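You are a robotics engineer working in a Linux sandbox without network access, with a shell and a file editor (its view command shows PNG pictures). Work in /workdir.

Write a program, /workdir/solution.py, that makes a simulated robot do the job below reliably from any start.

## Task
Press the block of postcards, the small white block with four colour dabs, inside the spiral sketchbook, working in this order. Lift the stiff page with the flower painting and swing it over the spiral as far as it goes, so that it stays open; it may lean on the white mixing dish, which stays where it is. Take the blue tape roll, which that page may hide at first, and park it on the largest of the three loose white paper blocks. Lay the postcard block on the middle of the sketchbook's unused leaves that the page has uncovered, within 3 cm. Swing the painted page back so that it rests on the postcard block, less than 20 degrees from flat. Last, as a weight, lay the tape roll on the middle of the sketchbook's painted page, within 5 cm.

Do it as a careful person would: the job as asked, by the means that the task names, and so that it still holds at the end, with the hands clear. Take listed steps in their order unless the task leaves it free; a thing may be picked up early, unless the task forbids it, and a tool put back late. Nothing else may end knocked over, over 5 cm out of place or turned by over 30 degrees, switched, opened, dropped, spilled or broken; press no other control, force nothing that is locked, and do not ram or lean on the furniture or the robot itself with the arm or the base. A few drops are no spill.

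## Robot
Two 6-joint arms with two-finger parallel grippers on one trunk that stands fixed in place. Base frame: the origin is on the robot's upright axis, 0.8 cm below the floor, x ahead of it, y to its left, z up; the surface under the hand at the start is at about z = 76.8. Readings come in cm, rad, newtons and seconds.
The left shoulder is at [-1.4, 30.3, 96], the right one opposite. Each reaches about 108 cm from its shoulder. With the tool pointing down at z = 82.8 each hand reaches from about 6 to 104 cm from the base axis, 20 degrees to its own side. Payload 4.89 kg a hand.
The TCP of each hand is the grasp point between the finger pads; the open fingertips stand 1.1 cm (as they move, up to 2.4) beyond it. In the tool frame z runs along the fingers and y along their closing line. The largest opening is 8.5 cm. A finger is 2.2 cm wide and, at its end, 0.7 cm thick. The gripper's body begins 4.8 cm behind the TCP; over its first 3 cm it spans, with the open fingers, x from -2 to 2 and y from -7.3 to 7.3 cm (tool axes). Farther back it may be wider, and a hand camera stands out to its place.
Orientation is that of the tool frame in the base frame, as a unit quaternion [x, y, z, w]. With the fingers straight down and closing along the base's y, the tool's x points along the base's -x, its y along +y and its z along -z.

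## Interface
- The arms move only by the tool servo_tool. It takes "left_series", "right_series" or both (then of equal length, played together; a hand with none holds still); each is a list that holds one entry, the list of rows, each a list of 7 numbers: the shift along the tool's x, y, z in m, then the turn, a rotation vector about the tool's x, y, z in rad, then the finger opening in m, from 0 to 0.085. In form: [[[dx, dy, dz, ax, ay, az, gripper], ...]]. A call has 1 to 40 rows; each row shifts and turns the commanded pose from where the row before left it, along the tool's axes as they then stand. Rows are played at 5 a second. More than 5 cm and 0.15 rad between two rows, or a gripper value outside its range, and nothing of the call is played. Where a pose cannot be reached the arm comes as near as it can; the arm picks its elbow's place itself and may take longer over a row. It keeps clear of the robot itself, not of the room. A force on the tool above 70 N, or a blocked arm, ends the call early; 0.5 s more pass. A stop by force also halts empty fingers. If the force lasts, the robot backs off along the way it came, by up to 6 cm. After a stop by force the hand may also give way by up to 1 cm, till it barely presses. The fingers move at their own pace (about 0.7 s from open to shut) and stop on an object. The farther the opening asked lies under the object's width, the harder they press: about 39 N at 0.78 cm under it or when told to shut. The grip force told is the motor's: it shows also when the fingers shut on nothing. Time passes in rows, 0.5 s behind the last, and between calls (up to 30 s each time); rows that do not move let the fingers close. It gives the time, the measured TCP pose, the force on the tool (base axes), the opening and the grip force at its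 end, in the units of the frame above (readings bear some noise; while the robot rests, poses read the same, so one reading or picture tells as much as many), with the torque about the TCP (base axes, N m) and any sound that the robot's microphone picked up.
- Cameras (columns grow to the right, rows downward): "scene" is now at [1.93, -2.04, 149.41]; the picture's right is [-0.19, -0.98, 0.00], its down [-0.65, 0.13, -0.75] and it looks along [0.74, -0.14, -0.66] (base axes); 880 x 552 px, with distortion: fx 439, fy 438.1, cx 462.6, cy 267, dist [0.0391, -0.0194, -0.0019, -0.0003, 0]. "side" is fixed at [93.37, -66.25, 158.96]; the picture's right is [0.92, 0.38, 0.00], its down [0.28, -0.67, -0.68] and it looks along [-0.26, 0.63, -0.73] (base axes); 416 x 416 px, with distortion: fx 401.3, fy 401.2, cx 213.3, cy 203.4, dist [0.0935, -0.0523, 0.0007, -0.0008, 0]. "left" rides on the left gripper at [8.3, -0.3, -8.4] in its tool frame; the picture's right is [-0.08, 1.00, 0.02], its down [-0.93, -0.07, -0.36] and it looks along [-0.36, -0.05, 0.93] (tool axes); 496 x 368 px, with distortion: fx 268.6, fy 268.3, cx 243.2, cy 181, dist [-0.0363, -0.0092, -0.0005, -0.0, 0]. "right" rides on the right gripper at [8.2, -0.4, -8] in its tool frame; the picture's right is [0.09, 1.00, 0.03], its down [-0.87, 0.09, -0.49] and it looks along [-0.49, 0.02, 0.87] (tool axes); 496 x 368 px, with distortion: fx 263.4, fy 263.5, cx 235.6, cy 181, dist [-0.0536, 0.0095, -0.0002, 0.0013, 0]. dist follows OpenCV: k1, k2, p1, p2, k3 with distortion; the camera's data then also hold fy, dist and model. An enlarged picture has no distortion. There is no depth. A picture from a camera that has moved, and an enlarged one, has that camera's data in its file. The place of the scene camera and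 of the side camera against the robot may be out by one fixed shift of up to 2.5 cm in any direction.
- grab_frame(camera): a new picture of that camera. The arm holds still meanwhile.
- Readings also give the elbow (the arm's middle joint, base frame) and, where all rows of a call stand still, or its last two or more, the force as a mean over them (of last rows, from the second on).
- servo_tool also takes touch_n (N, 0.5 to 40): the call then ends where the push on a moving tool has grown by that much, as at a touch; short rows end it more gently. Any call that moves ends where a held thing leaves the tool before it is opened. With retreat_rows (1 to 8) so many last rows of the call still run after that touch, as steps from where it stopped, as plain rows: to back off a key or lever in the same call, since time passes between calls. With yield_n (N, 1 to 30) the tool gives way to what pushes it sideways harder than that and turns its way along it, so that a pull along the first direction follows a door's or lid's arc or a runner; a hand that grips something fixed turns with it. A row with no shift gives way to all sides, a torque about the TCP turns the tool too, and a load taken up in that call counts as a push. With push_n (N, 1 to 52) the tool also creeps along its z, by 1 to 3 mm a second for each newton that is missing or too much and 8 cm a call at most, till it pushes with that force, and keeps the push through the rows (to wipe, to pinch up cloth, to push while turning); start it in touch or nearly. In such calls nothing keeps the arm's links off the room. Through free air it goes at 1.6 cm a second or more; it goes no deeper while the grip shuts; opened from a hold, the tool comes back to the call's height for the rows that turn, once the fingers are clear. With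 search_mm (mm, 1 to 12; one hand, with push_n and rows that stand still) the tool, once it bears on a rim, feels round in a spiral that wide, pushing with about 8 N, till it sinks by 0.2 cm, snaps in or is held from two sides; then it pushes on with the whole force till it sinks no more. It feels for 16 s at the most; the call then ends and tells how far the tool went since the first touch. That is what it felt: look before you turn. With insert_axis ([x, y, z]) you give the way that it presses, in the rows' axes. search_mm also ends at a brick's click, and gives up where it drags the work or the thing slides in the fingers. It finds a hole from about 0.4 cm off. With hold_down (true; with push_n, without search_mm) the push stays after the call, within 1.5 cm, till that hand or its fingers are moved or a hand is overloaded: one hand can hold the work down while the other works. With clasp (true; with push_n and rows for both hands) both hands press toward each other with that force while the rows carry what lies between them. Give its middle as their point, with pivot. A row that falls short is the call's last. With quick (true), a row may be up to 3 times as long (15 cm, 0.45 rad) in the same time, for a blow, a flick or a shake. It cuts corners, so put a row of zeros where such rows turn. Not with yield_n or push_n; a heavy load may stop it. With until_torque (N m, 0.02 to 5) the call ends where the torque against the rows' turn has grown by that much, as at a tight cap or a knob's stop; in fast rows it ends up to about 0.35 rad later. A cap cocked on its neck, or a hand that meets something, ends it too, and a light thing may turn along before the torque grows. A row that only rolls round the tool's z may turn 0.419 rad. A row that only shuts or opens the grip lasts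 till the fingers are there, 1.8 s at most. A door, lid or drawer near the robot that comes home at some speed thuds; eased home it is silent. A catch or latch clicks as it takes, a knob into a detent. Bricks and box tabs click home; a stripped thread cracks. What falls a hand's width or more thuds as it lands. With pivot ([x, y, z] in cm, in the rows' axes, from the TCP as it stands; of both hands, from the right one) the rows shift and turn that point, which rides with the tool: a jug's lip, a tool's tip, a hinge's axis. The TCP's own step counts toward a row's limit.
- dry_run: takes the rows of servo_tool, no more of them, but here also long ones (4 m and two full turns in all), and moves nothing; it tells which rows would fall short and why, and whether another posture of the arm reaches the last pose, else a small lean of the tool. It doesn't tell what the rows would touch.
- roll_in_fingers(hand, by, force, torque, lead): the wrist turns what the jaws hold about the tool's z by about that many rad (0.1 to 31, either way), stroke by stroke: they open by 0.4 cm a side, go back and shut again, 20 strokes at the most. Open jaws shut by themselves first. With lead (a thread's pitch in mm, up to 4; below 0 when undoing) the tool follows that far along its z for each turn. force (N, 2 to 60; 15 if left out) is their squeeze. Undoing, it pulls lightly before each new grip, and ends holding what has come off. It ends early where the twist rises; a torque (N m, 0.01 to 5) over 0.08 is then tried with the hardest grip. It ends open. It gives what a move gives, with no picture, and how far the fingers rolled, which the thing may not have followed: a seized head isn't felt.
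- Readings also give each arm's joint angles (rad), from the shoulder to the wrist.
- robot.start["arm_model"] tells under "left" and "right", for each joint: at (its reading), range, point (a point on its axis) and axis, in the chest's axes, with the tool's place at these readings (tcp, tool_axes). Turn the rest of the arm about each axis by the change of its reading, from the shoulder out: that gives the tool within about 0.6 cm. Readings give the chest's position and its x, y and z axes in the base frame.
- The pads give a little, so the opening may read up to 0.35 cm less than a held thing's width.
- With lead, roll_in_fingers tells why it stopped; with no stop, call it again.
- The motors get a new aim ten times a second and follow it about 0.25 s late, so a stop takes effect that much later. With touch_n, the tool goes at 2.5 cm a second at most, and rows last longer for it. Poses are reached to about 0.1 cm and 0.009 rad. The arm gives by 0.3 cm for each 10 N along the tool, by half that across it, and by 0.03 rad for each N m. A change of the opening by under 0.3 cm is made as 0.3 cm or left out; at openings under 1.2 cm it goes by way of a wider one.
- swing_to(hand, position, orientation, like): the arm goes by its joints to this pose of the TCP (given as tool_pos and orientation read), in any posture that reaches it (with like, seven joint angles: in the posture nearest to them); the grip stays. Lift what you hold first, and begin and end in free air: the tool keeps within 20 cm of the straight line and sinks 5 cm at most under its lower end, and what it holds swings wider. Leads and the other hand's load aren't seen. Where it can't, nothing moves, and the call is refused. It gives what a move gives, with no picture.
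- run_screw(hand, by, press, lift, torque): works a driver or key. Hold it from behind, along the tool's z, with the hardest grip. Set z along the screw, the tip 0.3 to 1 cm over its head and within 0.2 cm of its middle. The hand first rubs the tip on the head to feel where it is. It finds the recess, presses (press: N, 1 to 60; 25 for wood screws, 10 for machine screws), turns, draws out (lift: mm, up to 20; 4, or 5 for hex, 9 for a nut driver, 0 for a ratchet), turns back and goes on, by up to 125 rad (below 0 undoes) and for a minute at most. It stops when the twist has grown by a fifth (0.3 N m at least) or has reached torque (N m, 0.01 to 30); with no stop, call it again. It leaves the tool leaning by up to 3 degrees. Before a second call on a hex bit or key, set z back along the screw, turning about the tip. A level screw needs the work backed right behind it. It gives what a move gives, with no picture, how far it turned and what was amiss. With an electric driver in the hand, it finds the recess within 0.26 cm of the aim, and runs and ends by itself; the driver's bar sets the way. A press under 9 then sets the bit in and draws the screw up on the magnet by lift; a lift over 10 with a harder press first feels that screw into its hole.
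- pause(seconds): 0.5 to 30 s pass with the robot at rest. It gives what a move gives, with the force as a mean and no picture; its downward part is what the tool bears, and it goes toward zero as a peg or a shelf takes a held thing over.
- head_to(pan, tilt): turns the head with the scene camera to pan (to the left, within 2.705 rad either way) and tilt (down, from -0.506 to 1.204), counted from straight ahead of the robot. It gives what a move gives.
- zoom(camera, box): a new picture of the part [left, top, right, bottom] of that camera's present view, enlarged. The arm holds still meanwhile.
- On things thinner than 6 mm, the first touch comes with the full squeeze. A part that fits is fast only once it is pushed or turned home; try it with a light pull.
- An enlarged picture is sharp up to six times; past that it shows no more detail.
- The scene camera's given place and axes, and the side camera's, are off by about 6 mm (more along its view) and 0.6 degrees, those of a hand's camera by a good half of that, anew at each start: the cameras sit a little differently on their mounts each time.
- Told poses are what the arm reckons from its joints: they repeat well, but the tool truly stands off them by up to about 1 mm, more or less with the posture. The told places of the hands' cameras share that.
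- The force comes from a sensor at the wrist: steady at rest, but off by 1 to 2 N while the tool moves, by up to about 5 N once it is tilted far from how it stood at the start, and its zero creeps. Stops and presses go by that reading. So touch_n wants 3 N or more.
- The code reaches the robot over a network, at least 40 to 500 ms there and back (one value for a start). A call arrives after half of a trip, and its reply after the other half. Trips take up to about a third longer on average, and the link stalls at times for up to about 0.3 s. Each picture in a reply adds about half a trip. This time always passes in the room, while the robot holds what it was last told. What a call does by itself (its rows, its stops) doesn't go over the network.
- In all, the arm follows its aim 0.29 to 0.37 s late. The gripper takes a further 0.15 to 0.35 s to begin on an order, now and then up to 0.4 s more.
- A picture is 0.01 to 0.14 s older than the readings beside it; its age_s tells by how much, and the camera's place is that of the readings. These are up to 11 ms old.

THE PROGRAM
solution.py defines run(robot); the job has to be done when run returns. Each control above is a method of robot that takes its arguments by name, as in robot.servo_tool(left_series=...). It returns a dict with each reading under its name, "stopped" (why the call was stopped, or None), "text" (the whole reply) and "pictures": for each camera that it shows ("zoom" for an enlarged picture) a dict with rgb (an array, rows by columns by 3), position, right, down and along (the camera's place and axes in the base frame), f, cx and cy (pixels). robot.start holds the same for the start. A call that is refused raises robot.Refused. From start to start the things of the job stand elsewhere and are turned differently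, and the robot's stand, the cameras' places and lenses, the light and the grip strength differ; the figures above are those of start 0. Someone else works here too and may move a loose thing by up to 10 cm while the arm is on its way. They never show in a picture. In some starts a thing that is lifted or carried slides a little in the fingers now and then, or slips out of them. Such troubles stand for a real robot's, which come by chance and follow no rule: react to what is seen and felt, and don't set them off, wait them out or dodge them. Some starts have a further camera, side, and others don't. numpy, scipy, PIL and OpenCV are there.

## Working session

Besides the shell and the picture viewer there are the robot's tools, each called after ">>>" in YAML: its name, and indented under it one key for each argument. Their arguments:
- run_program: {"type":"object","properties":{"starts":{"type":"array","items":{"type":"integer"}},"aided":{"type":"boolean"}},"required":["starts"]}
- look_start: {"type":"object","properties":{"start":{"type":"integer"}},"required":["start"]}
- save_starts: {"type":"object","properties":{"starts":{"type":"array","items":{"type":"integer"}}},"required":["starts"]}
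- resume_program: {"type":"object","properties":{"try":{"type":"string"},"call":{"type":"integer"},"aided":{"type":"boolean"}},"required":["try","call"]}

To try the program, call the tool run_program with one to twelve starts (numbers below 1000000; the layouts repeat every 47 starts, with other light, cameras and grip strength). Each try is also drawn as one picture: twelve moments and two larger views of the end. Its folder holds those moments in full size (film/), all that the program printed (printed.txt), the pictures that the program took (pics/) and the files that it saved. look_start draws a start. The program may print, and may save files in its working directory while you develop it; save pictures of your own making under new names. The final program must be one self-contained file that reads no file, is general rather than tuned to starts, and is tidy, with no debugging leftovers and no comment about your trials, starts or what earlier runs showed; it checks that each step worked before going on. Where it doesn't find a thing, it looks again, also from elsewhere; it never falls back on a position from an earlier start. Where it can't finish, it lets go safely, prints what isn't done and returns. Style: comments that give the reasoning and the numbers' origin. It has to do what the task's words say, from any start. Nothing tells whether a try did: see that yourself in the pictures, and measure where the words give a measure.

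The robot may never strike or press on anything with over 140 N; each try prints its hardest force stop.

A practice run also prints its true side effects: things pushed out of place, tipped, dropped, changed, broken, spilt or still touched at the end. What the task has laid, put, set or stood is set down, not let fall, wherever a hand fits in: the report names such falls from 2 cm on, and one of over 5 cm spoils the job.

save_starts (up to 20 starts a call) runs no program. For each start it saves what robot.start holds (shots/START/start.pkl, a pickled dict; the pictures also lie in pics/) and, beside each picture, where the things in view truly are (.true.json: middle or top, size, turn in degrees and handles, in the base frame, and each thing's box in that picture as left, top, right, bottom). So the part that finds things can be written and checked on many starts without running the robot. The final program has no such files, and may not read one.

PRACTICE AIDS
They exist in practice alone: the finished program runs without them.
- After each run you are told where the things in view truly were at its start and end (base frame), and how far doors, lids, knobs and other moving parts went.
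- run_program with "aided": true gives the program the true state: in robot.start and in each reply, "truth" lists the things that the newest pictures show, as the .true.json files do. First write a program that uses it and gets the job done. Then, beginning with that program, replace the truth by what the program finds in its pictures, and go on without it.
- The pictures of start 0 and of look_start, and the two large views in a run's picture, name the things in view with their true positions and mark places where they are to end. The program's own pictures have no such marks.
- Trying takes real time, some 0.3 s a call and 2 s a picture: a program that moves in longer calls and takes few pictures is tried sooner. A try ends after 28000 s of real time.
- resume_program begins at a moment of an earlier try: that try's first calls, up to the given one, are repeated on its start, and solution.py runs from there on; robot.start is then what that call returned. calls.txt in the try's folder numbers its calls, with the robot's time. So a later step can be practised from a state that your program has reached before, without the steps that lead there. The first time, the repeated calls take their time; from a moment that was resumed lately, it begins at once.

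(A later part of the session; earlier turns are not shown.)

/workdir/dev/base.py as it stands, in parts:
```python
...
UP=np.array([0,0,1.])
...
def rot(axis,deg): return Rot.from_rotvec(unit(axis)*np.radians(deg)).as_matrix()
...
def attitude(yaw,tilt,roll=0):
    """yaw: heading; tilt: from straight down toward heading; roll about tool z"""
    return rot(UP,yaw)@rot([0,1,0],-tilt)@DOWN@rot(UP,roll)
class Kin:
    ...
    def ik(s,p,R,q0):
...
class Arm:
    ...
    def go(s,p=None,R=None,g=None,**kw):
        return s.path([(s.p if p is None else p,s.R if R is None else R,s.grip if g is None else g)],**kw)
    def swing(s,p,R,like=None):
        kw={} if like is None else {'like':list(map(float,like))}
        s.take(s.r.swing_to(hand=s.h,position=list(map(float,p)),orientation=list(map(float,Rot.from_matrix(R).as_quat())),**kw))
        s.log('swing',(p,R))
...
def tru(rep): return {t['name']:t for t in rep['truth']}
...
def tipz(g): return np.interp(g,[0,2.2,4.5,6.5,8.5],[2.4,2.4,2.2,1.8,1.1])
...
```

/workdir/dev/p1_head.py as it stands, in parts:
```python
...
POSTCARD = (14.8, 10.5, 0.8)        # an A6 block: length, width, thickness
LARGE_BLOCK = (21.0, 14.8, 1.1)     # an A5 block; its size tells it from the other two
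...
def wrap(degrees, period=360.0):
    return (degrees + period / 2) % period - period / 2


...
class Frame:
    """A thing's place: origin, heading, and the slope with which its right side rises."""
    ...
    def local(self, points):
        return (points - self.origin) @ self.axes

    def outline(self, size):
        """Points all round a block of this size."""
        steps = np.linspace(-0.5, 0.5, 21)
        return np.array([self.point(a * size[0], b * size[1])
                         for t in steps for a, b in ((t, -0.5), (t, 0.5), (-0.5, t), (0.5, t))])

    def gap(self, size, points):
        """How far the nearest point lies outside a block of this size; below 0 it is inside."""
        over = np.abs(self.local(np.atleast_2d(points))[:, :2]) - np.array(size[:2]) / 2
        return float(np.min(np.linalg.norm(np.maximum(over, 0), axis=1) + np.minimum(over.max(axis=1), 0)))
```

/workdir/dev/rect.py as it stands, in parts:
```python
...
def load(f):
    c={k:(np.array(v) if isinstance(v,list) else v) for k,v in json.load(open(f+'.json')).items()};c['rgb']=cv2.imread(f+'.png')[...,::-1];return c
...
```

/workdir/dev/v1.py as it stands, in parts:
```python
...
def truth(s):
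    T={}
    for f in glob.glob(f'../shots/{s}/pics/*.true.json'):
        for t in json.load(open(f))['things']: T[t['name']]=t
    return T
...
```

```bash
cd /workdir; cat dev/base.py; cat dev/e2.py; cat dev/e6.py; cat dev/e7.py; cat dev/v1.py; cat dev/t1.py; cat dev/mm.py
```

```text
import numpy as np, cv2, pickle
from scipy.spatial.transform import Rotation as Rot
from scipy.optimize import least_squares
np.set_printoptions(precision=2, suppress=True, linewidth=160)
UP=np.array([0,0,1.])
def unit(v): v=np.asarray(v,float); return v/np.linalg.norm(v)
def rot(axis,deg): return Rot.from_rotvec(unit(axis)*np.radians(deg)).as_matrix()
DOWN=np.diag([-1.,1,-1])
def attitude(yaw,tilt,roll=0):
    """yaw: heading; tilt: from straight down toward heading; roll about tool z"""
    return rot(UP,yaw)@rot([0,1,0],-tilt)@DOWN@rot(UP,roll)
class Kin:
    J=[0,1,3,4,5,6]
    def __init__(s,start,hand):
        m=start['arm_model'][hand]
        s.at=np.array(m['at']);s.rng=np.array(m['range'])
        o=np.array(start['chest position'])
        s.pt=np.array(m['point'])+o; s.ax=np.array(m['axis']); s.tcp=np.array(m['tcp'])+o
        s.R=np.array(m['tool_axes']).T
    def fk(s,q):
        R=np.eye(3);t=np.zeros(3);P=[];A=[]
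        for j in s.J:
            p=R@s.pt[j]+t;a=R@unit(s.ax[j]);P.append(p);A.append(a)
            Q=Rot.from_rotvec(a*(q[j]-s.at[j])).as_matrix()
            R=Q@R;t=Q@(t-p)+p
        return R@s.tcp+t,R@s.R,np.array(P),np.array(A)
    def ik(s,p,R,q0):
        q=np.array(q0,float)
        for i in range(100):
            c,C,P,A=s.fk(q)
            e=np.r_[p-c,30*Rot.from_matrix(R@C.T).as_rotvec()]
            if np.linalg.norm(e)<.02: return q
            Jm=np.vstack([np.cross(A,c-P).T,30*A.T])
            d=Jm.T@np.linalg.solve(Jm@Jm.T+1*np.eye(6),e)
            q[s.J]+=d*min(1,.3/abs(d).max())
            q=np.clip(q,s.rng[:,0],s.rng[:,1])
        return None
class Arm:
    def __init__(s,robot,hand):
        s.r=robot;s.h=hand;s.take(robot.start);s.grip=min(8.5,s.opening)
    def take(s,rep):
        s.rep=rep;h=s.h
        s.p=np.array(rep[h+'_tool_pos']);s.R=Rot.from_quat(rep[h+'_orientation']).as_matrix()
        s.opening=rep[h+'_opening'];s.F=np.array(rep[h+'_force']);s.q=np.array(rep[h+'_joint angles'])
        return rep
    def rows(s,way,step=4,turn=.12):
        p,R=s.p,s.R;out=[]
        for w in way:
            p1=np.array(w[0],float);R1=w[1];g0=s.grip
            if len(w)>2:s.grip=w[2]
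            rv=Rot.from_matrix(R.T@R1).as_rotvec()
            n=max(1,int(np.ceil(max(np.linalg.norm(p1-p)/step,np.linalg.norm(rv)/turn))))
            d=(p1-p)/n
            for i in range(n):
                out.append([*map(float,R.T@d/100),*map(float,rv/n),s.grip/100])
                R=R@Rot.from_rotvec(rv/n).as_matrix()
            p=p1
        return out
    def path(s,way,step=4,turn=.12,tag='',**kw):
        rows=s.rows(way,step,turn)
        for i in range(0,len(rows),40):
            rep=s.take(s.r.servo_tool(**{s.h+'_series':[rows[i:i+40]]},**kw))
            if rep['stopped']:break
        s.log(tag,way[-1])
        return rep
    def log(s,tag,w):
        print(tag,s.h,'t',s.rep['time_s'],'p',s.p,'err',s.p-w[0],round(np.degrees(Rot.from_matrix(s.R.T@w[1]).magnitude()),1),'F',s.F,'op',s.opening,s.rep[s.h+'_grasp_force'],'q',s.q,s.rep['stopped'],{k:v for k,v in s.rep.items() if 'sound' in k or 'hear' in k})
    def go(s,p=None,R=None,g=None,**kw):
        return s.path([(s.p if p is None else p,s.R if R is None else R,s.grip if g is None else g)],**kw)
    def swing(s,p,R,like=None):
        kw={} if like is None else {'like':list(map(float,like))}
        s.take(s.r.swing_to(hand=s.h,position=list(map(float,p)),orientation=list(map(float,Rot.from_matrix(R).as_quat())),**kw))
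        s.log('swing',(p,R))
def proj(c,P):
    d=np.atleast_2d(P)-c['position'];z=d@c['along'];x=d@c['right']/z;y=d@c['down']/z
    k=c.get('dist');
    if k is not None:
        r=x*x+y*y;g=1+k[0]*r+k[1]*r*r
        x,y=x*g+2*k[2]*x*y+k[3]*(r+2*x*x),y*g+k[2]*(r+2*y*y)+2*k[3]*x*y
    return np.c_[c['cx']+c['f']*x,c['cy']+c.get('fy',c['f'])*y]
def tru(rep): return {t['name']:t for t in rep['truth']}
def show(rep,*names):
    T=tru(rep)
    for n in names:
        t=T.get(n,{});print('   ',n,t.get('centre'),{k:t[k] for k in('now','yaw','tilt','foot_top_z') if k in t})
def tipz(g): return np.interp(g,[0,2.2,4.5,6.5,8.5],[2.4,2.4,2.2,1.8,1.1])
def both(L,R,wl,wr,step=4,turn=.12,tag='',**kw):
    a=L.rows(wl,step,turn);b=R.rows(wr,step,turn)
    n=max(len(a),len(b))
    for x in(a,b):
        while len(x)<n:x.append([0]*6+[x[-1][6]])
    rep=L.r.servo_tool(left_series=[a],right_series=[b],**kw);L.take(rep);R.take(rep)
    L.log(tag,wl[-1]);R.log(tag,wr[-1]);show(rep,'postcard block')
    return rep
ST={'arm_model': {'left': {'at': [0.56287, -0.04922, 0.0, 1.48248, 1.43309, 1.5708, 0.56269], 'range': [[-2.96706, 2.96706], [-1.65806, 1.95477], [0.0, 0.0], [0.03491, 2.86234], [-1.15192, 4.76475], [-2.96706, 2.96706], [-3.05433, 3.05433]], 'point': [[6.0, 42.0, 0.0], [-1.36, 30.33, 0.0], [-1.36, 30.33, 0.0], [3.86, 42.52, 42.45], [36.7, 21.8, 47.82], [29.92, 11.06, 47.82], [38.37, 5.73, 37.82]], 'axis': [[0.0, 0.0, -1.0], [0.5337, 0.8457, 0.0], [0.0, 0.0, 0.0], [0.5337, 0.8457, 0.0], [-0.5337, -0.8457, 0.0], [0.8457, -0.5337, -0.0001], [0.0002, 0.0, 1.0]], 'slides': [False, False, False, False, False, False, False], 'tcp': [38.37, 5.73, 23.62], 'tool_axes': [[-1.0, 0.0002, 0.0002], [0.0002, 1.0, 0.0], [-0.0002, 0.0, -1.0]]}, 'right': {'at': [0.07784, -0.09111, 0.0, 1.61687, 1.52559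, 1.57045, 0.07732], 'range': [[-2.96706, 2.96706], [-1.65806, 1.95477], [0.0, 0.0], [0.03491, 2.86234], [-1.15192, 4.76475], [-2.96706, 2.96706], [-3.05433, 3.05433]], 'point': [[6.0, -42.0, 0.0], [4.93, -28.24, 0.0], [4.93, -28.24, 0.0], [2.09, -41.6, 42.32], [41.13, -38.56, 44.09], [40.14, -25.9, 44.09], [50.11, -25.12, 34.09]], 'axis': [[0.0, 0.0, 1.0], [-0.0777, 0.997, 0.0], [0.0, 0.0, 0.0], [-0.0777, 0.997, 0.0], [0.0777, -0.997, 0.0], [-0.997, -0.0777, 0.0001], [-0.0001, 0.0003, -1.0]], 'slides': [False, False, False, False, False, False, False], 'tcp': [50.11, -25.11, 19.88], 'tool_axes': [[-1.0, -0.0004, 0.0001], [-0.0004, 1.0, 0.0003], [-0.0001, 0.0003, -1.0]]}}, 'chest position': [-0.01, -0.0, 96.0]}
def run(robot):
    T=tru(robot.start)
    L=Arm(robot,'left');R=Arm(robot,'right')
    L.go([40,45,120])
    piv=np.array(T['painted page']['pivot']);yaw=T['sketchbook']['yaw']+90;zt=T['sketchbook']['foot_top_z'][0]
    B=rot(UP,yaw)
    EDGE=-14.0;g=5.0;r=18;tilt=45
    def fork(th,ins=1.6,below=0):
        # the finger under the page carries it
        roll=np.clip(90-th,-80,80)
        A=attitude(0,tilt,roll)
        rad=np.array([0,-np.cos(np.radians(th)),np.sin(np.radians(th))]);n=np.array([0,np.sin(np.radians(th)),np.cos(np.radians(th))])
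        s=-np.clip((90-th)/25,-1,1)
        tip=A@np.array([0,s*g/2,2.15])
        # point on the pad's centre line, at the page's edge
        c=tip-A[:,2]*1.6/A[0,2]
        p=rad*r+n*(.3+s*below)+[EDGE+ins-1.6,0,0]-c
        return (piv+B@p,B@A,g)
    print(attitude(0,45,60))
    a=fork(28.2,-3,0)
    R.path([(a[0]+[0,0,12],a[1],g),a],tag='pre')
    robot.grab_frame(camera='right')
    R.path([fork(28.2)],step=1,tag='in');show(R.rep,'painted page','sketchbook')
    robot.grab_frame(camera='right');robot.zoom(camera='side',box=[150,180,400,400])
    for t0,t1 in((28,60),(60,85),(85,110),(110,140),(140,155)):
        R.path([fork(t) for t in np.arange(t0+5,t1+1,5)],tag='arc%d'%t1);show(R.rep,'painted page','sketchbook')
    robot.grab_frame(camera='right');robot.zoom(camera='side',box=[150,130,400,350])
    R.path([fork(160),fork(160,-3)],step=.7,tag='out');show(R.rep,'painted page','sketchbook')
    print(R.rep['text'])
    R.go(R.p+[-2,0,15])
    # tape
    t=np.array(tru(R.rep)['masking tape']['centre']);
    A=attitude(10,25)
    gp=t-A[:,1]*4.7;gp[2]=zt+.8+3.0
    R.go(gp+[0,0,10],A,5.5,tag='hover')
    robot.grab_frame(camera='right');robot.zoom(camera='side',box=[150,180,400,400])
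    R.go(gp,tag='down',step=2)
    R.go(g=0,tag='grip');show(R.rep,'masking tape')
    R.go(gp+[0,0,4],tag='lift',step=1);show(R.rep,'masking tape')
    robot.grab_frame(camera='right')
    l=np.array(T['large paper block']['centre'])
    pp=l-A[:,1]*4.7;pp[2]=zt+1.1+3
    R.path([(gp+[-22,0,4],A),(pp+[0,0,3],A)],step=3,tag='carry');show(R.rep,'masking tape')
    R.go(pp-[0,0,.5],step=.3,touch_n=4,tag='set');show(R.rep,'masking tape')
    R.go(g=4.5)
    R.go(R.p+[0,0,12]);show(R.rep,'masking tape','painted page','large paper block')
    # drag
    c=np.array(T['postcard block']['centre'])
    A=attitude(0,0)
    R.go(c+[2,0,14],A,5);robot.grab_frame(camera='right')
    R.go(c+[2,0,4])
    R.go(c+[2,0,1.5],step=.25,touch_n=4,tag='touch');print(R.rep['text'])
    R.go(R.p+[-8,0,0],step=.8,push_n=8,tag='drag');show(R.rep,'postcard block');print(R.rep['text'])
    R.go(R.p+[0,0,12]);show(R.rep,'postcard block')
    robot.grab_frame(camera='right')
def run(robot):
    T=tru(robot.grab_frame(camera='side'))
    L=Arm(robot,'left');R=Arm(robot,'right')
    zt=76.8
    c=np.array(T['postcard block']['centre'])
    R.go(c+[2,0,4],attitude(0,0),5)
    R.go(c+[2,0,1.5],step=.25,touch_n=4,tag='touch')
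    p=R.p.copy()
    R.path([(p-[0,0,.15],R.R)]*2+[(p+[-3.9,7,-.15],R.R)],step=.8,tag='drag');show(R.rep,'postcard block')
    R.go(R.p+[0,0,12]);show(R.rep,'postcard block')
    c=np.array(tru(R.rep)['postcard block']['centre'])
    robot.grab_frame(camera='right')
    k=Kin(ST,'right')
    s=np.array([0.08,0.5,0,1.8,0.7,-1.57,1.6])
    p=np.array([58,-22,110.]);A=attitude(0,70,-90)
    q=k.ik(p,A,s);print(q)
    R.go([58,-22,110]);
    R.swing(p,A,q)
    def lip(P,pitch,g):
        A=attitude(0,90-pitch,-90)
        return (np.array(P)-A@[0,g/2,tipz(g)],A,g)
    e=np.array([c[0]-7.4,c[1],zt])
    R.path([lip(e+[-1,0,10],30,3.5),lip(e+[-2.8,0,-1.5],30,3.5)],tag='pre')
    robot.grab_frame(camera='right')
    R.path([lip(e+[2.8,0,-1.5],22,3.5)],step=1,tag='in');show(R.rep,'postcard block')
    robot.grab_frame(camera='right');robot.zoom(camera='side',box=[30,180,190,320])
    R.path([lip(e+[3.2,0,2.0],22,3.5)],step=.7,tag='raise');show(R.rep,'postcard block')
    R.go(g=0,tag='close');show(R.rep,'postcard block')
    robot.grab_frame(camera='right');robot.zoom(camera='side',box=[30,180,190,320])
    w=lip(e+[8,0,6.5],20,.8);R.path([(w[0],w[1],0)],step=1,tag='lift');show(R.rep,'postcard block')
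    robot.grab_frame(camera='right');robot.zoom(camera='side',box=[30,180,190,320])
    b=np.array(T['sketchbook']['centre']);e=np.array([b[0]-7.4,b[1],zt+.8])
    w=lip(e+[3.2,0,6.5],20,.8);R.path([(w[0],w[1],0)],step=2,tag='carry');show(R.rep,'postcard block')
    w=lip(e+[3.2,0,3.6],20,.8);R.path([(w[0],w[1],0)],step=.5,tag='lower',touch_n=5);show(R.rep,'postcard block')
    robot.grab_frame(camera='right')
    R.path([lip(e+[3.2,0,2.4],21,3.0)],step=.5,tag='open');show(R.rep,'postcard block')
    R.path([lip(e+[2.8,0,1.1],28,3.0)],step=.4,tag='down');show(R.rep,'postcard block')
    robot.grab_frame(camera='right')
    for i in range(4):
        R.go(R.p-[1.5,0,0],step=.5,tag='back');show(R.rep,'postcard block')
    robot.grab_frame(camera='right')
def run(robot):
    T=tru(robot.start)
    L=Arm(robot,'left');R=Arm(robot,'right')
    L.log=R.log=lambda *a:None
    L.go([40,45,120])
    c=np.array(T['postcard block']['centre']);c0=c
    R.go(c+[0,0,14],attitude(0,0),5)
    for f,d in ((6,(0,-5)),(12,(0,5)),(20,(0,-5)),(12,(-3,0))):
        c=np.array(tru(R.rep)['postcard block']['centre'])
        R.go(c+[0,0,4])
        c=np.array(tru(R.rep)['postcard block']['centre'])
        R.go(c+[0,0,3.3])
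        R.go(c+[0,0,1.5],step=.25,touch_n=4,tag='touch')
        p=R.p.copy()
        R.path([(p,R.R)]*6+[(p+[*d,0],R.R)],step=.6,push_n=f)
        t=tru(R.rep)['postcard block']
        print(f,'moved',c-c0,'hand',R.p-p,'block',t['centre']-c,t['yaw'],R.F,'z',round(p[2]-t['foot_top_z'][1],2))
        c0=np.array(t['centre'])
        R.go(R.p+[0,0,3])
    R.go(R.p+[0,0,10])
from base import *
import json,glob
def truth(s):
    T={}
    for f in glob.glob(f'../shots/{s}/pics/*.true.json'):
        for t in json.load(open(f))['things']: T[t['name']]=t
    return T
def ortho(c,o,yaw,w,h,s):
    V,U=np.meshgrid(-np.arange(-w*s,w*s)/s,-np.arange(-h*s,h*s)/s)
    P=o+np.c_[U.ravel(),V.ravel(),U.ravel()*0]@rot(UP,yaw).T
    uv=proj(c,P).reshape(*U.shape,2).astype('f4')
    return cv2.remap(c['rgb'][...,::-1].copy(),uv[...,0],uv[...,1],cv2.INTER_LINEAR)
if __name__=='__main__':
  A=[];B=[]
  for s in range(12,52):
    T=truth(s);st=pickle.load(open(f'../shots/{s}/start.pkl','rb'))
    t=T['large paper block'];A.append(ortho(st['pictures']['left'],np.r_[t['centre'][:2],t['foot_top_z'][1]],t['yaw']+90,10,13,8))
    t=T['postcard block'];B.append(ortho(st['pictures']['right'],np.r_[t['centre'][:2],t['foot_top_z'][1]],t['yaw']+90,8,10,10))
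  cv2.imwrite('m1.png',np.vstack([np.hstack(A[i:i+10]) for i in range(0,30,10)]+[np.hstack(B[i:i+10]) for i in range(0,30,10)]))
import sys,pickle,time,json,glob
exec(open('p1_head.py').read()+open('p2_see.py').read())
np.set_printoptions(precision=1,suppress=True,linewidth=200)
from v1 import truth
bm=best_match;S=[]
def best_match(*a):
    r=bm(*a);S.append(r[0]);return r
def one(s):
    T=truth(s);st=pickle.load(open(f'../shots/{s}/start.pkl','rb'));zt=T['sketchbook']['foot_top_z'][0]
    o=[s];t0=time.time()
    for cam,kind,name in (('scene',BOOK,'sketchbook'),('right',CARDS,'postcard block'),('left',LARGE,'large paper block')):
        v=View(st['pictures'][cam])
        f=find(v,kind._replace(enough=-1),np.array([78,0,zt]),42)
        c=T[name]['centre'] if kind is not BOOK else T['painted page']['pivot']
        o+=[(f.origin-c)[:2],round(wrap(f.heading-T[name]['yaw']-90,180),1),'%.2f %.2f |'%tuple(S[-2:])]
    print(*o,round(time.time()-t0,1),flush=True)
for s in range(0,14): one(s)
import cv2,numpy as np,sys,glob
d=sys.argv[1];cols=int(sys.argv[2]);W=int(sys.argv[3])
fs=sorted(glob.glob(d+'/pics/*.png'));fs=[f for f in fs if '/000_' not in f]
if len(sys.argv)>4: fs=[f for f in fs if eval(sys.argv[4],{'n':int(f.split('/')[-1][:3]),'f':f})]
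H=W*3//4;ims=[]
for f in fs:
    a=cv2.imread(f);s=min(W/a.shape[1],H/a.shape[0]);a=cv2.resize(a,None,fx=s,fy=s,interpolation=cv2.INTER_AREA)
    b=np.zeros((H,W,3),'u1');a=a[:H,:W];b[:a.shape[0],:a.shape[1]]=a;cv2.putText(b,f.split('/')[-1][:-4],(3,14),0,.5,(0,0,255));ims.append(b)
while len(ims)%cols:ims.append(ims[0]*0)
cv2.imwrite('dev/m1.png',np.vstack([np.hstack(ims[i:i+cols]) for i in range(0,len(ims),cols)]))
```

View /workdir/start0/pics/000_scene.png

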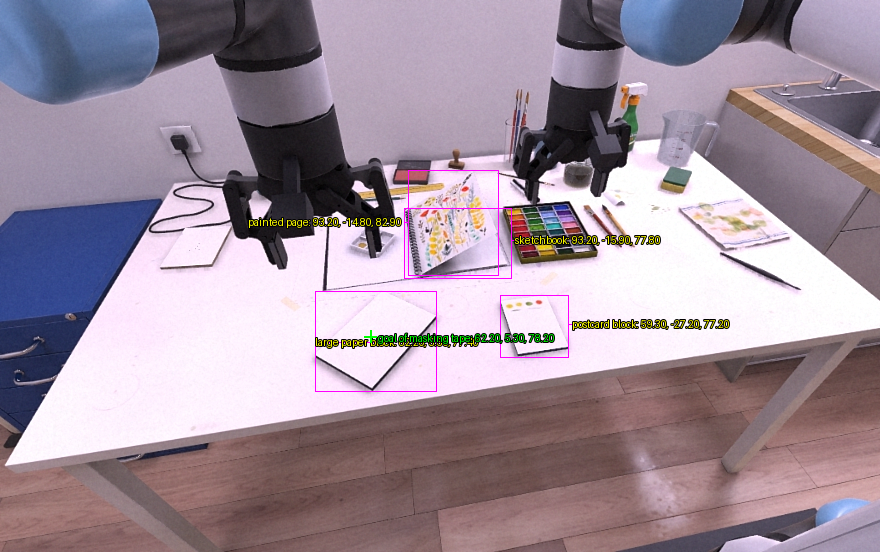

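```bash
cd /workdir/dev; cat > tab2.py <<'E'
exec(open('p1_head.py').read())
from v1 import truth
import pickle
np.set_printoptions(precision=1,suppress=True,linewidth=200)
for s in range(47):
    T=truth(s)
    b=T['sketchbook'];h=b['yaw']+90;piv=np.array(T['painted page']['pivot'])
    B=Frame(piv,h)
    c=T['postcard block'];l=T['large paper block']
    C=Frame(c['centre'],c['yaw']+90);L=Frame(l['centre'],l['yaw']+90)
    print(s,'hinge',piv[:2],round(h,1),'card',np.array(c['centre'][:2]),B.local(C.origin)[:2],round(wrap(C.heading-h),0),'large',np.array(l['centre'][:2]),B.local(L.origin)[:2],round(wrap(L.heading-h,180)),'gap',round(L.gap(LARGE_BLOCK,C.outline(POSTCARD)),1), 'side' in pickle.load(open(f'../shots/{s}/start.pkl','rb'))['pictures'])
print(truth(0))
E
python3 tab2.py
```

```text
0 hinge [93.1 -5.2] 0.0 card [ 59.3 -27.2] [-33.8 -22. ] -1.0 large [62.2  5.3] [-30.9  10.5] -42 gap 14.8 True
1 hinge [95.2  6.6] 8.0 card [ 72.3 -17.1] [-26.  -20.3] -1.0 large [57.9 12.3] [-36.1  10.8] -44 gap 13.1 True
2 hinge [93.   8.7] 7.0 card [ 58.3 -11.3] [-36.9 -15.6] -1.0 large [62.  22.6] [-29.1  17.6] -39 gap 16.2 True
3 hinge [93.4 -7.9] -6.0 card [ 65.9 -24.3] [-25.6 -19.2] 0.0 large [56.6  4. ] [-37.8   8. ] -40 gap 9.6 True
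4 hinge [91.5 12.7] 7.0 card [56.9 -3.9] [-36.4 -12.3] -1.0 large [56.9 27. ] [-32.6  18.4] 25 gap 14.2 True
5 hinge [97.5 -4.7] -4.0 card [ 63.3 -16.8] [-33.3 -14.5] -1.0 large [69.8 16.9] [-29.1  19.6] -49 gap 16.1 True
6 hinge [94.6 -6. ] 0.0 card [ 57.4 -19.6] [-37.2 -13.6] -1.0 large [63.1 14.4] [-31.5  20.4] -8 gap 20.9 True
7 hinge [93.9 -4.4] -3.0 card [ 59.9 -18.5] [-33.2 -15.9] -1.0 large [59.  15.8] [-35.9  18.3] -61 gap 16.1 True
8 hinge [96.2  5.1] 4.0 card [ 67.4 -13. ] [-30. -16.] 0.0 large [60.  19.4] [-35.1  16.8] -73 gap 15.5 True
9 hinge [98.6  1.8] 0.0 card [ 65.3 -14.3] [-33.3 -16.1] -1.0 large [65.6 10.2] [-33.    8.4] -54 gap 6.4 True
10 hinge [90.4  6.4] 4.0 card [ 68.7 -16.2] [-23.2 -21. ] 0.0 large [52.  15.2] [-37.7  11.5] -20 gap 16.7 True
11 hinge [92.  -1.8] 2.0 card [ 64.9 -19.4] [-27.7 -16.6] -1.0 large [60.6 13.4] [-30.9  16.3] 31 gap 15.8 True
12 hinge [90.7 11.1] 5.0 card [ 61.1 -10.9] [-31.4 -19.3] -1.0 large [65.6 23.1] [-24.   14.1] -85 gap 17.1 True
13 hinge [ 95.3 -13.6] -5.0 card [ 52.9 -26.7] [-41.1 -16.7] -1.0 large [ 65.2 -10.5] [-30.3   0.5] 3 gap 4.0 True
14 hinge [97.2 -5.1] -4.0 card [ 58.7 -21.1] [-37.3 -18.6] -1.0 large [68.4 10.2] [-29.8  13.3] -15 gap 18.5 True
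15 hinge [96.7 -3. ] -2.0 card [ 71.9 -20.4] [-24.2 -18.3] -1.0 large [67.1 14.5] [-30.2  16.5] -79 gap 18.0 True
16 hinge [97.4  6. ] 3.0 card [ 56.6 -10. ] [-41.6 -13.8] -1.0 large [62.1 12. ] [-34.9   7.8] 42 gap 4.0 True
17 hinge [ 94.6 -10.8] -5.0 card [ 69.7 -24.7] [-23.6 -16. ] -1.0 large [60.9 -3.2] [-34.2   4.6] -83 gap 5.1 True
18 hinge [93.5 -9. ] -2.0 card [ 67. -21.] [-26.1 -12.9] -1.0 large [65.3 -0.1] [-28.5   7.9] 41 gap 3.0 True
19 hinge [90.3 -6.7] -1.0 card [ 64.2 -20.1] [-25.9 -13.9] 0.0 large [59.1 13.1] [-31.5  19.3] 85 gap 16.8 True
20 hinge [96.6 -9.2] -5.0 card [ 66.5 -28.3] [-28.3 -21.7] -1.0 large [60.   2.4] [-37.5   8.4] 21 gap 16.3 True
21 hinge [96.6  2. ] 1.0 card [ 59.1 -10.3] [-37.7 -11.6] 0.0 large [66. 14.] [-30.4  12.5] 34 gap 6.9 True
22 hinge [98.5 -1.7] -1.0 card [ 70.9 -17.8] [-27.3 -16.6] -1.0 large [63.  15.1] [-35.8  16.2] 63 gap 14.7 True
23 hinge [96.1 -5.4] -2.0 card [ 63.4 -16. ] [-32.3 -11.7] -1.0 large [63.4 11.3] [-33.3  15.5] 65 gap 9.4 True
24 hinge [ 93.6 -10.5] -5.0 card [ 66.2 -27.1] [-25.8 -18.9] 0.0 large [62.5 -2.6] [-31.7   5.2] -83 gap 8.0 True
25 hinge [91.1  5.9] 7.0 card [ 58.5 -12.7] [-34.6 -14.5] -1.0 large [56. 19.] [-33.2  17.3] -55 gap 13.7 True
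26 hinge [ 97.7 -11.2] -3.0 card [ 68.5 -30.3] [-28.2 -20.6] -1.0 large [72.  -2.3] [-26.1   7.5] 72 gap 10.7 True
27 hinge [92.9 -5.6] 0.0 card [ 69.6 -17.4] [-23.3 -11.8] -1.0 large [56.4  9.3] [-36.5  14.9] -64 gap 11.2 True
28 hinge [95.3  6.1] 4.0 card [60.  -7.4] [-36.2 -11. ] -1.0 large [59.  17.7] [-35.4  14.1] 87 gap 9.1 True
29 hinge [91.3 11.2] 5.0 card [ 60.8 -20. ] [-33.1 -28.4] -1.0 large [62.4 13.7] [-28.6   5. ] -87 gap 17.3 True
30 hinge [92.7 -4. ] 0.0 card [ 64.9 -23.2] [-27.8 -19.2] -1.0 large [63.  -4.4] [-29.7  -0.4] 15 gap 4.2 True
31 hinge [93.9 -9.6] -5.0 card [ 66.  -27.3] [-26.3 -20.1] -1.0 large [68.2  8.8] [-27.2  16.1] -64 gap 18.2 True
32 hinge [94.6  8. ] 3.0 card [ 70.8 -12.4] [-24.8 -19.1] 0.0 large [55.5 12. ] [-38.8   6. ] -88 gap 9.6 True
33 hinge [97.9  7.3] 5.0 card [74.3 -7. ] [-24.8 -12.2] -1.0 large [71.3 12.5] [-26.    7.5] 89 gap 3.9 True
34 hinge [91.8  4.7] 6.0 card [ 64.5 -14.2] [-29.1 -15.9] 0.0 large [67.1  9. ] [-24.1   6.9] -90 gap 7.1 True
35 hinge [92.8 -7.1] -5.0 card [ 56.4 -18.2] [-35.3 -14.2] -1.0 large [58.4 15.7] [-36.3  19.7] 35 gap 16.5 True
36 hinge [90.9  5.3] 6.0 card [ 52.8 -16.6] [-40.2 -17.8] -1.0 large [59.   6.7] [-31.6   4.7] -79 gap 5.6 True
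37 hinge [92.7 -3.2] -4.0 card [ 52.3 -16.8] [-39.4 -16.4] -1.0 large [63.8  6.1] [-29.5   7.3] 35 gap 6.4 True
38 hinge [92.5 -0.7] -1.0 card [ 53.5 -22.1] [-38.6 -22.1] 0.0 large [58.1 14.7] [-34.7  14.8] 14 gap 21.9 True
39 hinge [98.6  8.9] 4.0 card [ 64.7 -13.5] [-35.4 -20. ] -1.0 large [69.6 12.2] [-28.7   5.3] -28 gap 10.0 True
40 hinge [97.7  7.1] 8.0 card [ 61.9 -11. ] [-38.  -12.9] -1.0 large [68.6 18.5] [-27.2  15.3] -76 gap 11.2 True
41 hinge [98.3 -7.7] 0.0 card [ 64.  -26.8] [-34.3 -19.1] -1.0 large [60.3 -3.3] [-38.    4.4] 46 gap 5.5 True
42 hinge [91.  -4.9] -5.0 card [ 51.  -15.8] [-38.9 -14.3] 0.0 large [65.9 16.9] [-26.9  19.5] -88 gap 17.9 True
43 hinge [95. -4.] -3.0 card [ 60.6 -26.7] [-33.2 -24.5] -1.0 large [63.9  6.2] [-31.6   8.6] -85 gap 16.6 True
44 hinge [95.2  7.5] 4.0 card [ 57.  -13.4] [-39.6 -18.2] -1.0 large [59.6 14.1] [-35.1   9.1] -58 gap 9.2 True
45 hinge [ 96.  -11.4] -4.0 card [ 54.6 -20.5] [-40.7 -12. ] -1.0 large [69.2  9.3] [-28.2  18.8] -68 gap 13.3 True
46 hinge [ 91.4 -12.6] -6.0 card [ 65.8 -22.4] [-24.4 -12.4] -1.0 large [59.7 12.3] [-34.1  21.5] -25 gap 17.4 True
{'painted page': {'name': 'painted page', 'centre': [93.2, -14.8, 82.9], 'handles': [[82.2, -23.9, 87.7]], 'moves': 'turns', 'axis': [-1.0, 0.0, 0.0], 'pivot': [93.1, -5.2, 77.4], 'now': 28.2, 'shut_open': [0.0, 180.0], 'box': [161, 295, 234, 383]}, 'masking tape': {'name': 'masking tape', 'centre': [93.0, -15.4, 78.9], 'size': [11.2, 11.2, 2.5], 'yaw': -91.0, 'tilt': 0, 'foot_top_z': [77.6, 80.1]}, 'large paper block': {'name': 'large paper block', 'centre': [62.2, 5.3, 77.4], 'size': [14.8, 21.0, 1.1], 'yaw': -132.0, 'tilt': 0, 'foot_top_z': [76.8, 77.9], 'box': [206, 179, 319, 282]}, 'postcard block': {'name': 'postcard block', 'centre': [59.3, -27.2, 77.2], 'size':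 [10.5, 14.8, 0.8], 'yaw': -91.0, 'tilt': 0, 'foot_top_z': [76.8, 77.6], 'box': [82, 199, 145, 262]}, 'sketchbook': {'name': 'sketchbook', 'centre': [93.2, -15.9, 77.8], 'size': [23.6, 28.7, 1.9], 'yaw': -90.0, 'tilt': 0, 'foot_top_z': [76.8, 78.7], 'box': [134, 292, 238, 374]}}
```

```bash
cd /workdir/dev; cat > e8.py <<'E'
def run(robot):
    T=tru(robot.start);zt=T['sketchbook']['foot_top_z'][0]
    L=Arm(robot,'left');R=Arm(robot,'right');L.log=R.log=lambda *a:None
    L.go([38,48,116])
    k=Kin(robot.start,'right')
    s=np.array([0.08,0.5,0,1.8,0.7,-1.57,1.6])
    p=np.array([58,-22,110.]);A=attitude(0,70,-90)
    q=k.ik(p,A,s)
    R.go([58,-22,110]);R.swing(p,A,q)
    out=[]
    zt=75.0
    for h in (-6,8):
      for ex in (41,43,46,50):
        line=''
        for y in (-33,-30,-27,-24,-21,-18,-14,-8,-2,6):
            B=rot(UP,h);e=np.array([ex,y,zt])-B[:,0]*4.5
            def lip(u,w,pitch,g):
                A=attitude(h,90-pitch,-90)
                return (e+B@[u,0,w]-A@[0,g/2,tipz(g)],A,g)
            way=[lip(-1,10,38,4.3),lip(-2,-1.5,38,4.3),lip(2.8,-1.5,22,4.3),lip(3.2,2,22,4.3),lip(9,5.5,13,.8)]
            rows=R.rows(way,100,3)
            rep=robot.dry_run(right_series=[rows])
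            qs=[k.ik(w[0],w[1],s) for w in way]
            W=np.array([w[0]-24.2*w[1][:,2] for w in way])
            d=np.hypot(W[:,0]-6,W[:,1]+42).min()
            short=rep.get('right hand would fall short')
            line+=' %s%4.1f/%s'%('X' if short else ' ',d,'none' if any(x is None for x in qs) else '%.2f'%max(x[3] for x in qs))
            out.append((h,ex,y,short,qs,W))
        print(h,ex,line)
    pickle.dump(out,open('map.pkl','wb'))
    print([o[3] for o in out if o[3]][:3])
E
cat base.py e8.py > ../solution.py
```

```text
(no output)
```

>>> run_program:
  starts: [19]
  aided: true

```text
start 19: the program ran to its end; ended at 21 s after 83 calls; force stops 0; side effects: none; picture: runs/011_start19/film.png
truly, at the start (base frame, cm): painted page middle [90.2, -16.3, 82.4], turned to 28.2 degrees (shut 0.0, open 180.0); masking tape middle [90.0, -16.8, 78.4], turned -91.0 degrees; large paper block middle [59.1, 13.1, 76.9], turned 174.0 degrees; postcard block middle [64.2, -20.1, 76.7], turned -91.0 degrees; sketchbook middle [90.2, -17.3, 77.2], turned -91.0 degrees
truly, at the end (base frame, cm): painted page middle [90.2, -16.3, 82.4], turned to 28.2 degrees (shut 0.0, open 180.0); masking tape middle [90.0, -16.8, 78.4], turned -91.0 degrees; large paper block middle [59.1, 13.1, 76.9], turned 174.0 degrees; postcard block middle [64.2, -20.1, 76.7], turned -91.0 degrees; sketchbook middle [90.2, -17.3, 77.2], turned -91.0 degrees; crimson paint pan middle [77.9, -35.7, 77.1], turned -93.0 degrees; rose madder paint pan middle [80.6, -35.7, 77.1], turned -93.0 degrees; ochre yellow paint pan middle [77.6, -40.1, 77.1], turned -93.0 degrees; lemon yellow paint pan middle [80.3, -40.2, 77.1], turned -93.0 degrees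; carmine paint pan middle [83.3, -36.1, 77.1], turned -93.0 degrees; forest green paint pan middle [77.4, -44.6, 77.1], turned -93.0 degrees
truly, parts that move: painted page turns from 0 (shut) to 180 (open) degrees: 28.2 at the start, 28.2 to 28.2 on the way, 28.2 at the end
-6 41  X14.9/none X17.3/2.77  19.9/2.67  22.6/2.58  25.4/2.49  28.2/2.41  32.1/2.30  37.8/2.12 X43.7/1.93 X51.5/1.66
-6 43  X16.2/2.82 X18.5/2.73  20.9/2.64  23.5/2.55  26.2/2.46  28.9/2.38  32.7/2.27  38.4/2.10 X44.1/1.92 X51.9/1.65
-6 46  X18.4/2.73  20.4/2.66  22.7/2.58  25.1/2.50  27.6/2.42  30.2/2.34  33.8/2.23  39.3/2.07  45.0/1.89 X52.7/1.62
-6 50   21.6/2.62  23.4/2.56  25.4/2.50  27.5/2.43  29.9/2.36  32.3/2.28  35.7/2.17  41.0/2.01  46.4/1.84  53.9/1.58
8 41  X10.7/none X12.5/none X14.7/none X17.1/2.78  19.7/2.68  22.4/2.59  26.1/2.47  31.8/2.29  37.5/2.12  45.3/1.87
8 43  X12.5/none X14.0/none X16.0/2.82 X18.3/2.73  20.7/2.65  23.3/2.57  26.9/2.45  32.4/2.28  38.1/2.10  45.8/1.86
8 46  X15.2/2.82 X16.5/2.78 X18.2/2.73  20.3/2.66  22.5/2.59  24.9/2.52  28.2/2.41  33.6/2.25  39.1/2.07  46.6/1.83
8 50  X19.0/2.68  20.1/2.66  21.5/2.62  23.2/2.57  25.2/2.51  27.4/2.44  30.5/2.35  35.4/2.19  40.7/2.03  48.0/1.79
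["row 1, 2, 3, 4, 5 (row 1: the arm would meet the robot's body; short by 3.4 cm and 0.035 rad; no clear posture reaches the last pose from here; it does with the tool turned by [-0.052, 0.0, -0.262] rad about the base axes)", "row 1, 2, 3, 4, 5 (row 1: the arm would meet the robot's body; short by 0.4 cm and 0.0 rad; another posture of the arm reaches the last pose)", "row 3, 4, 5 (row 3: the arm would meet the robot's body; short by 0.6 cm and 0.052 rad; no clear posture reaches the last pose from here; it does with the tool turned by [0.035, 0.262, 0.0] rad about the base axes)"]
```

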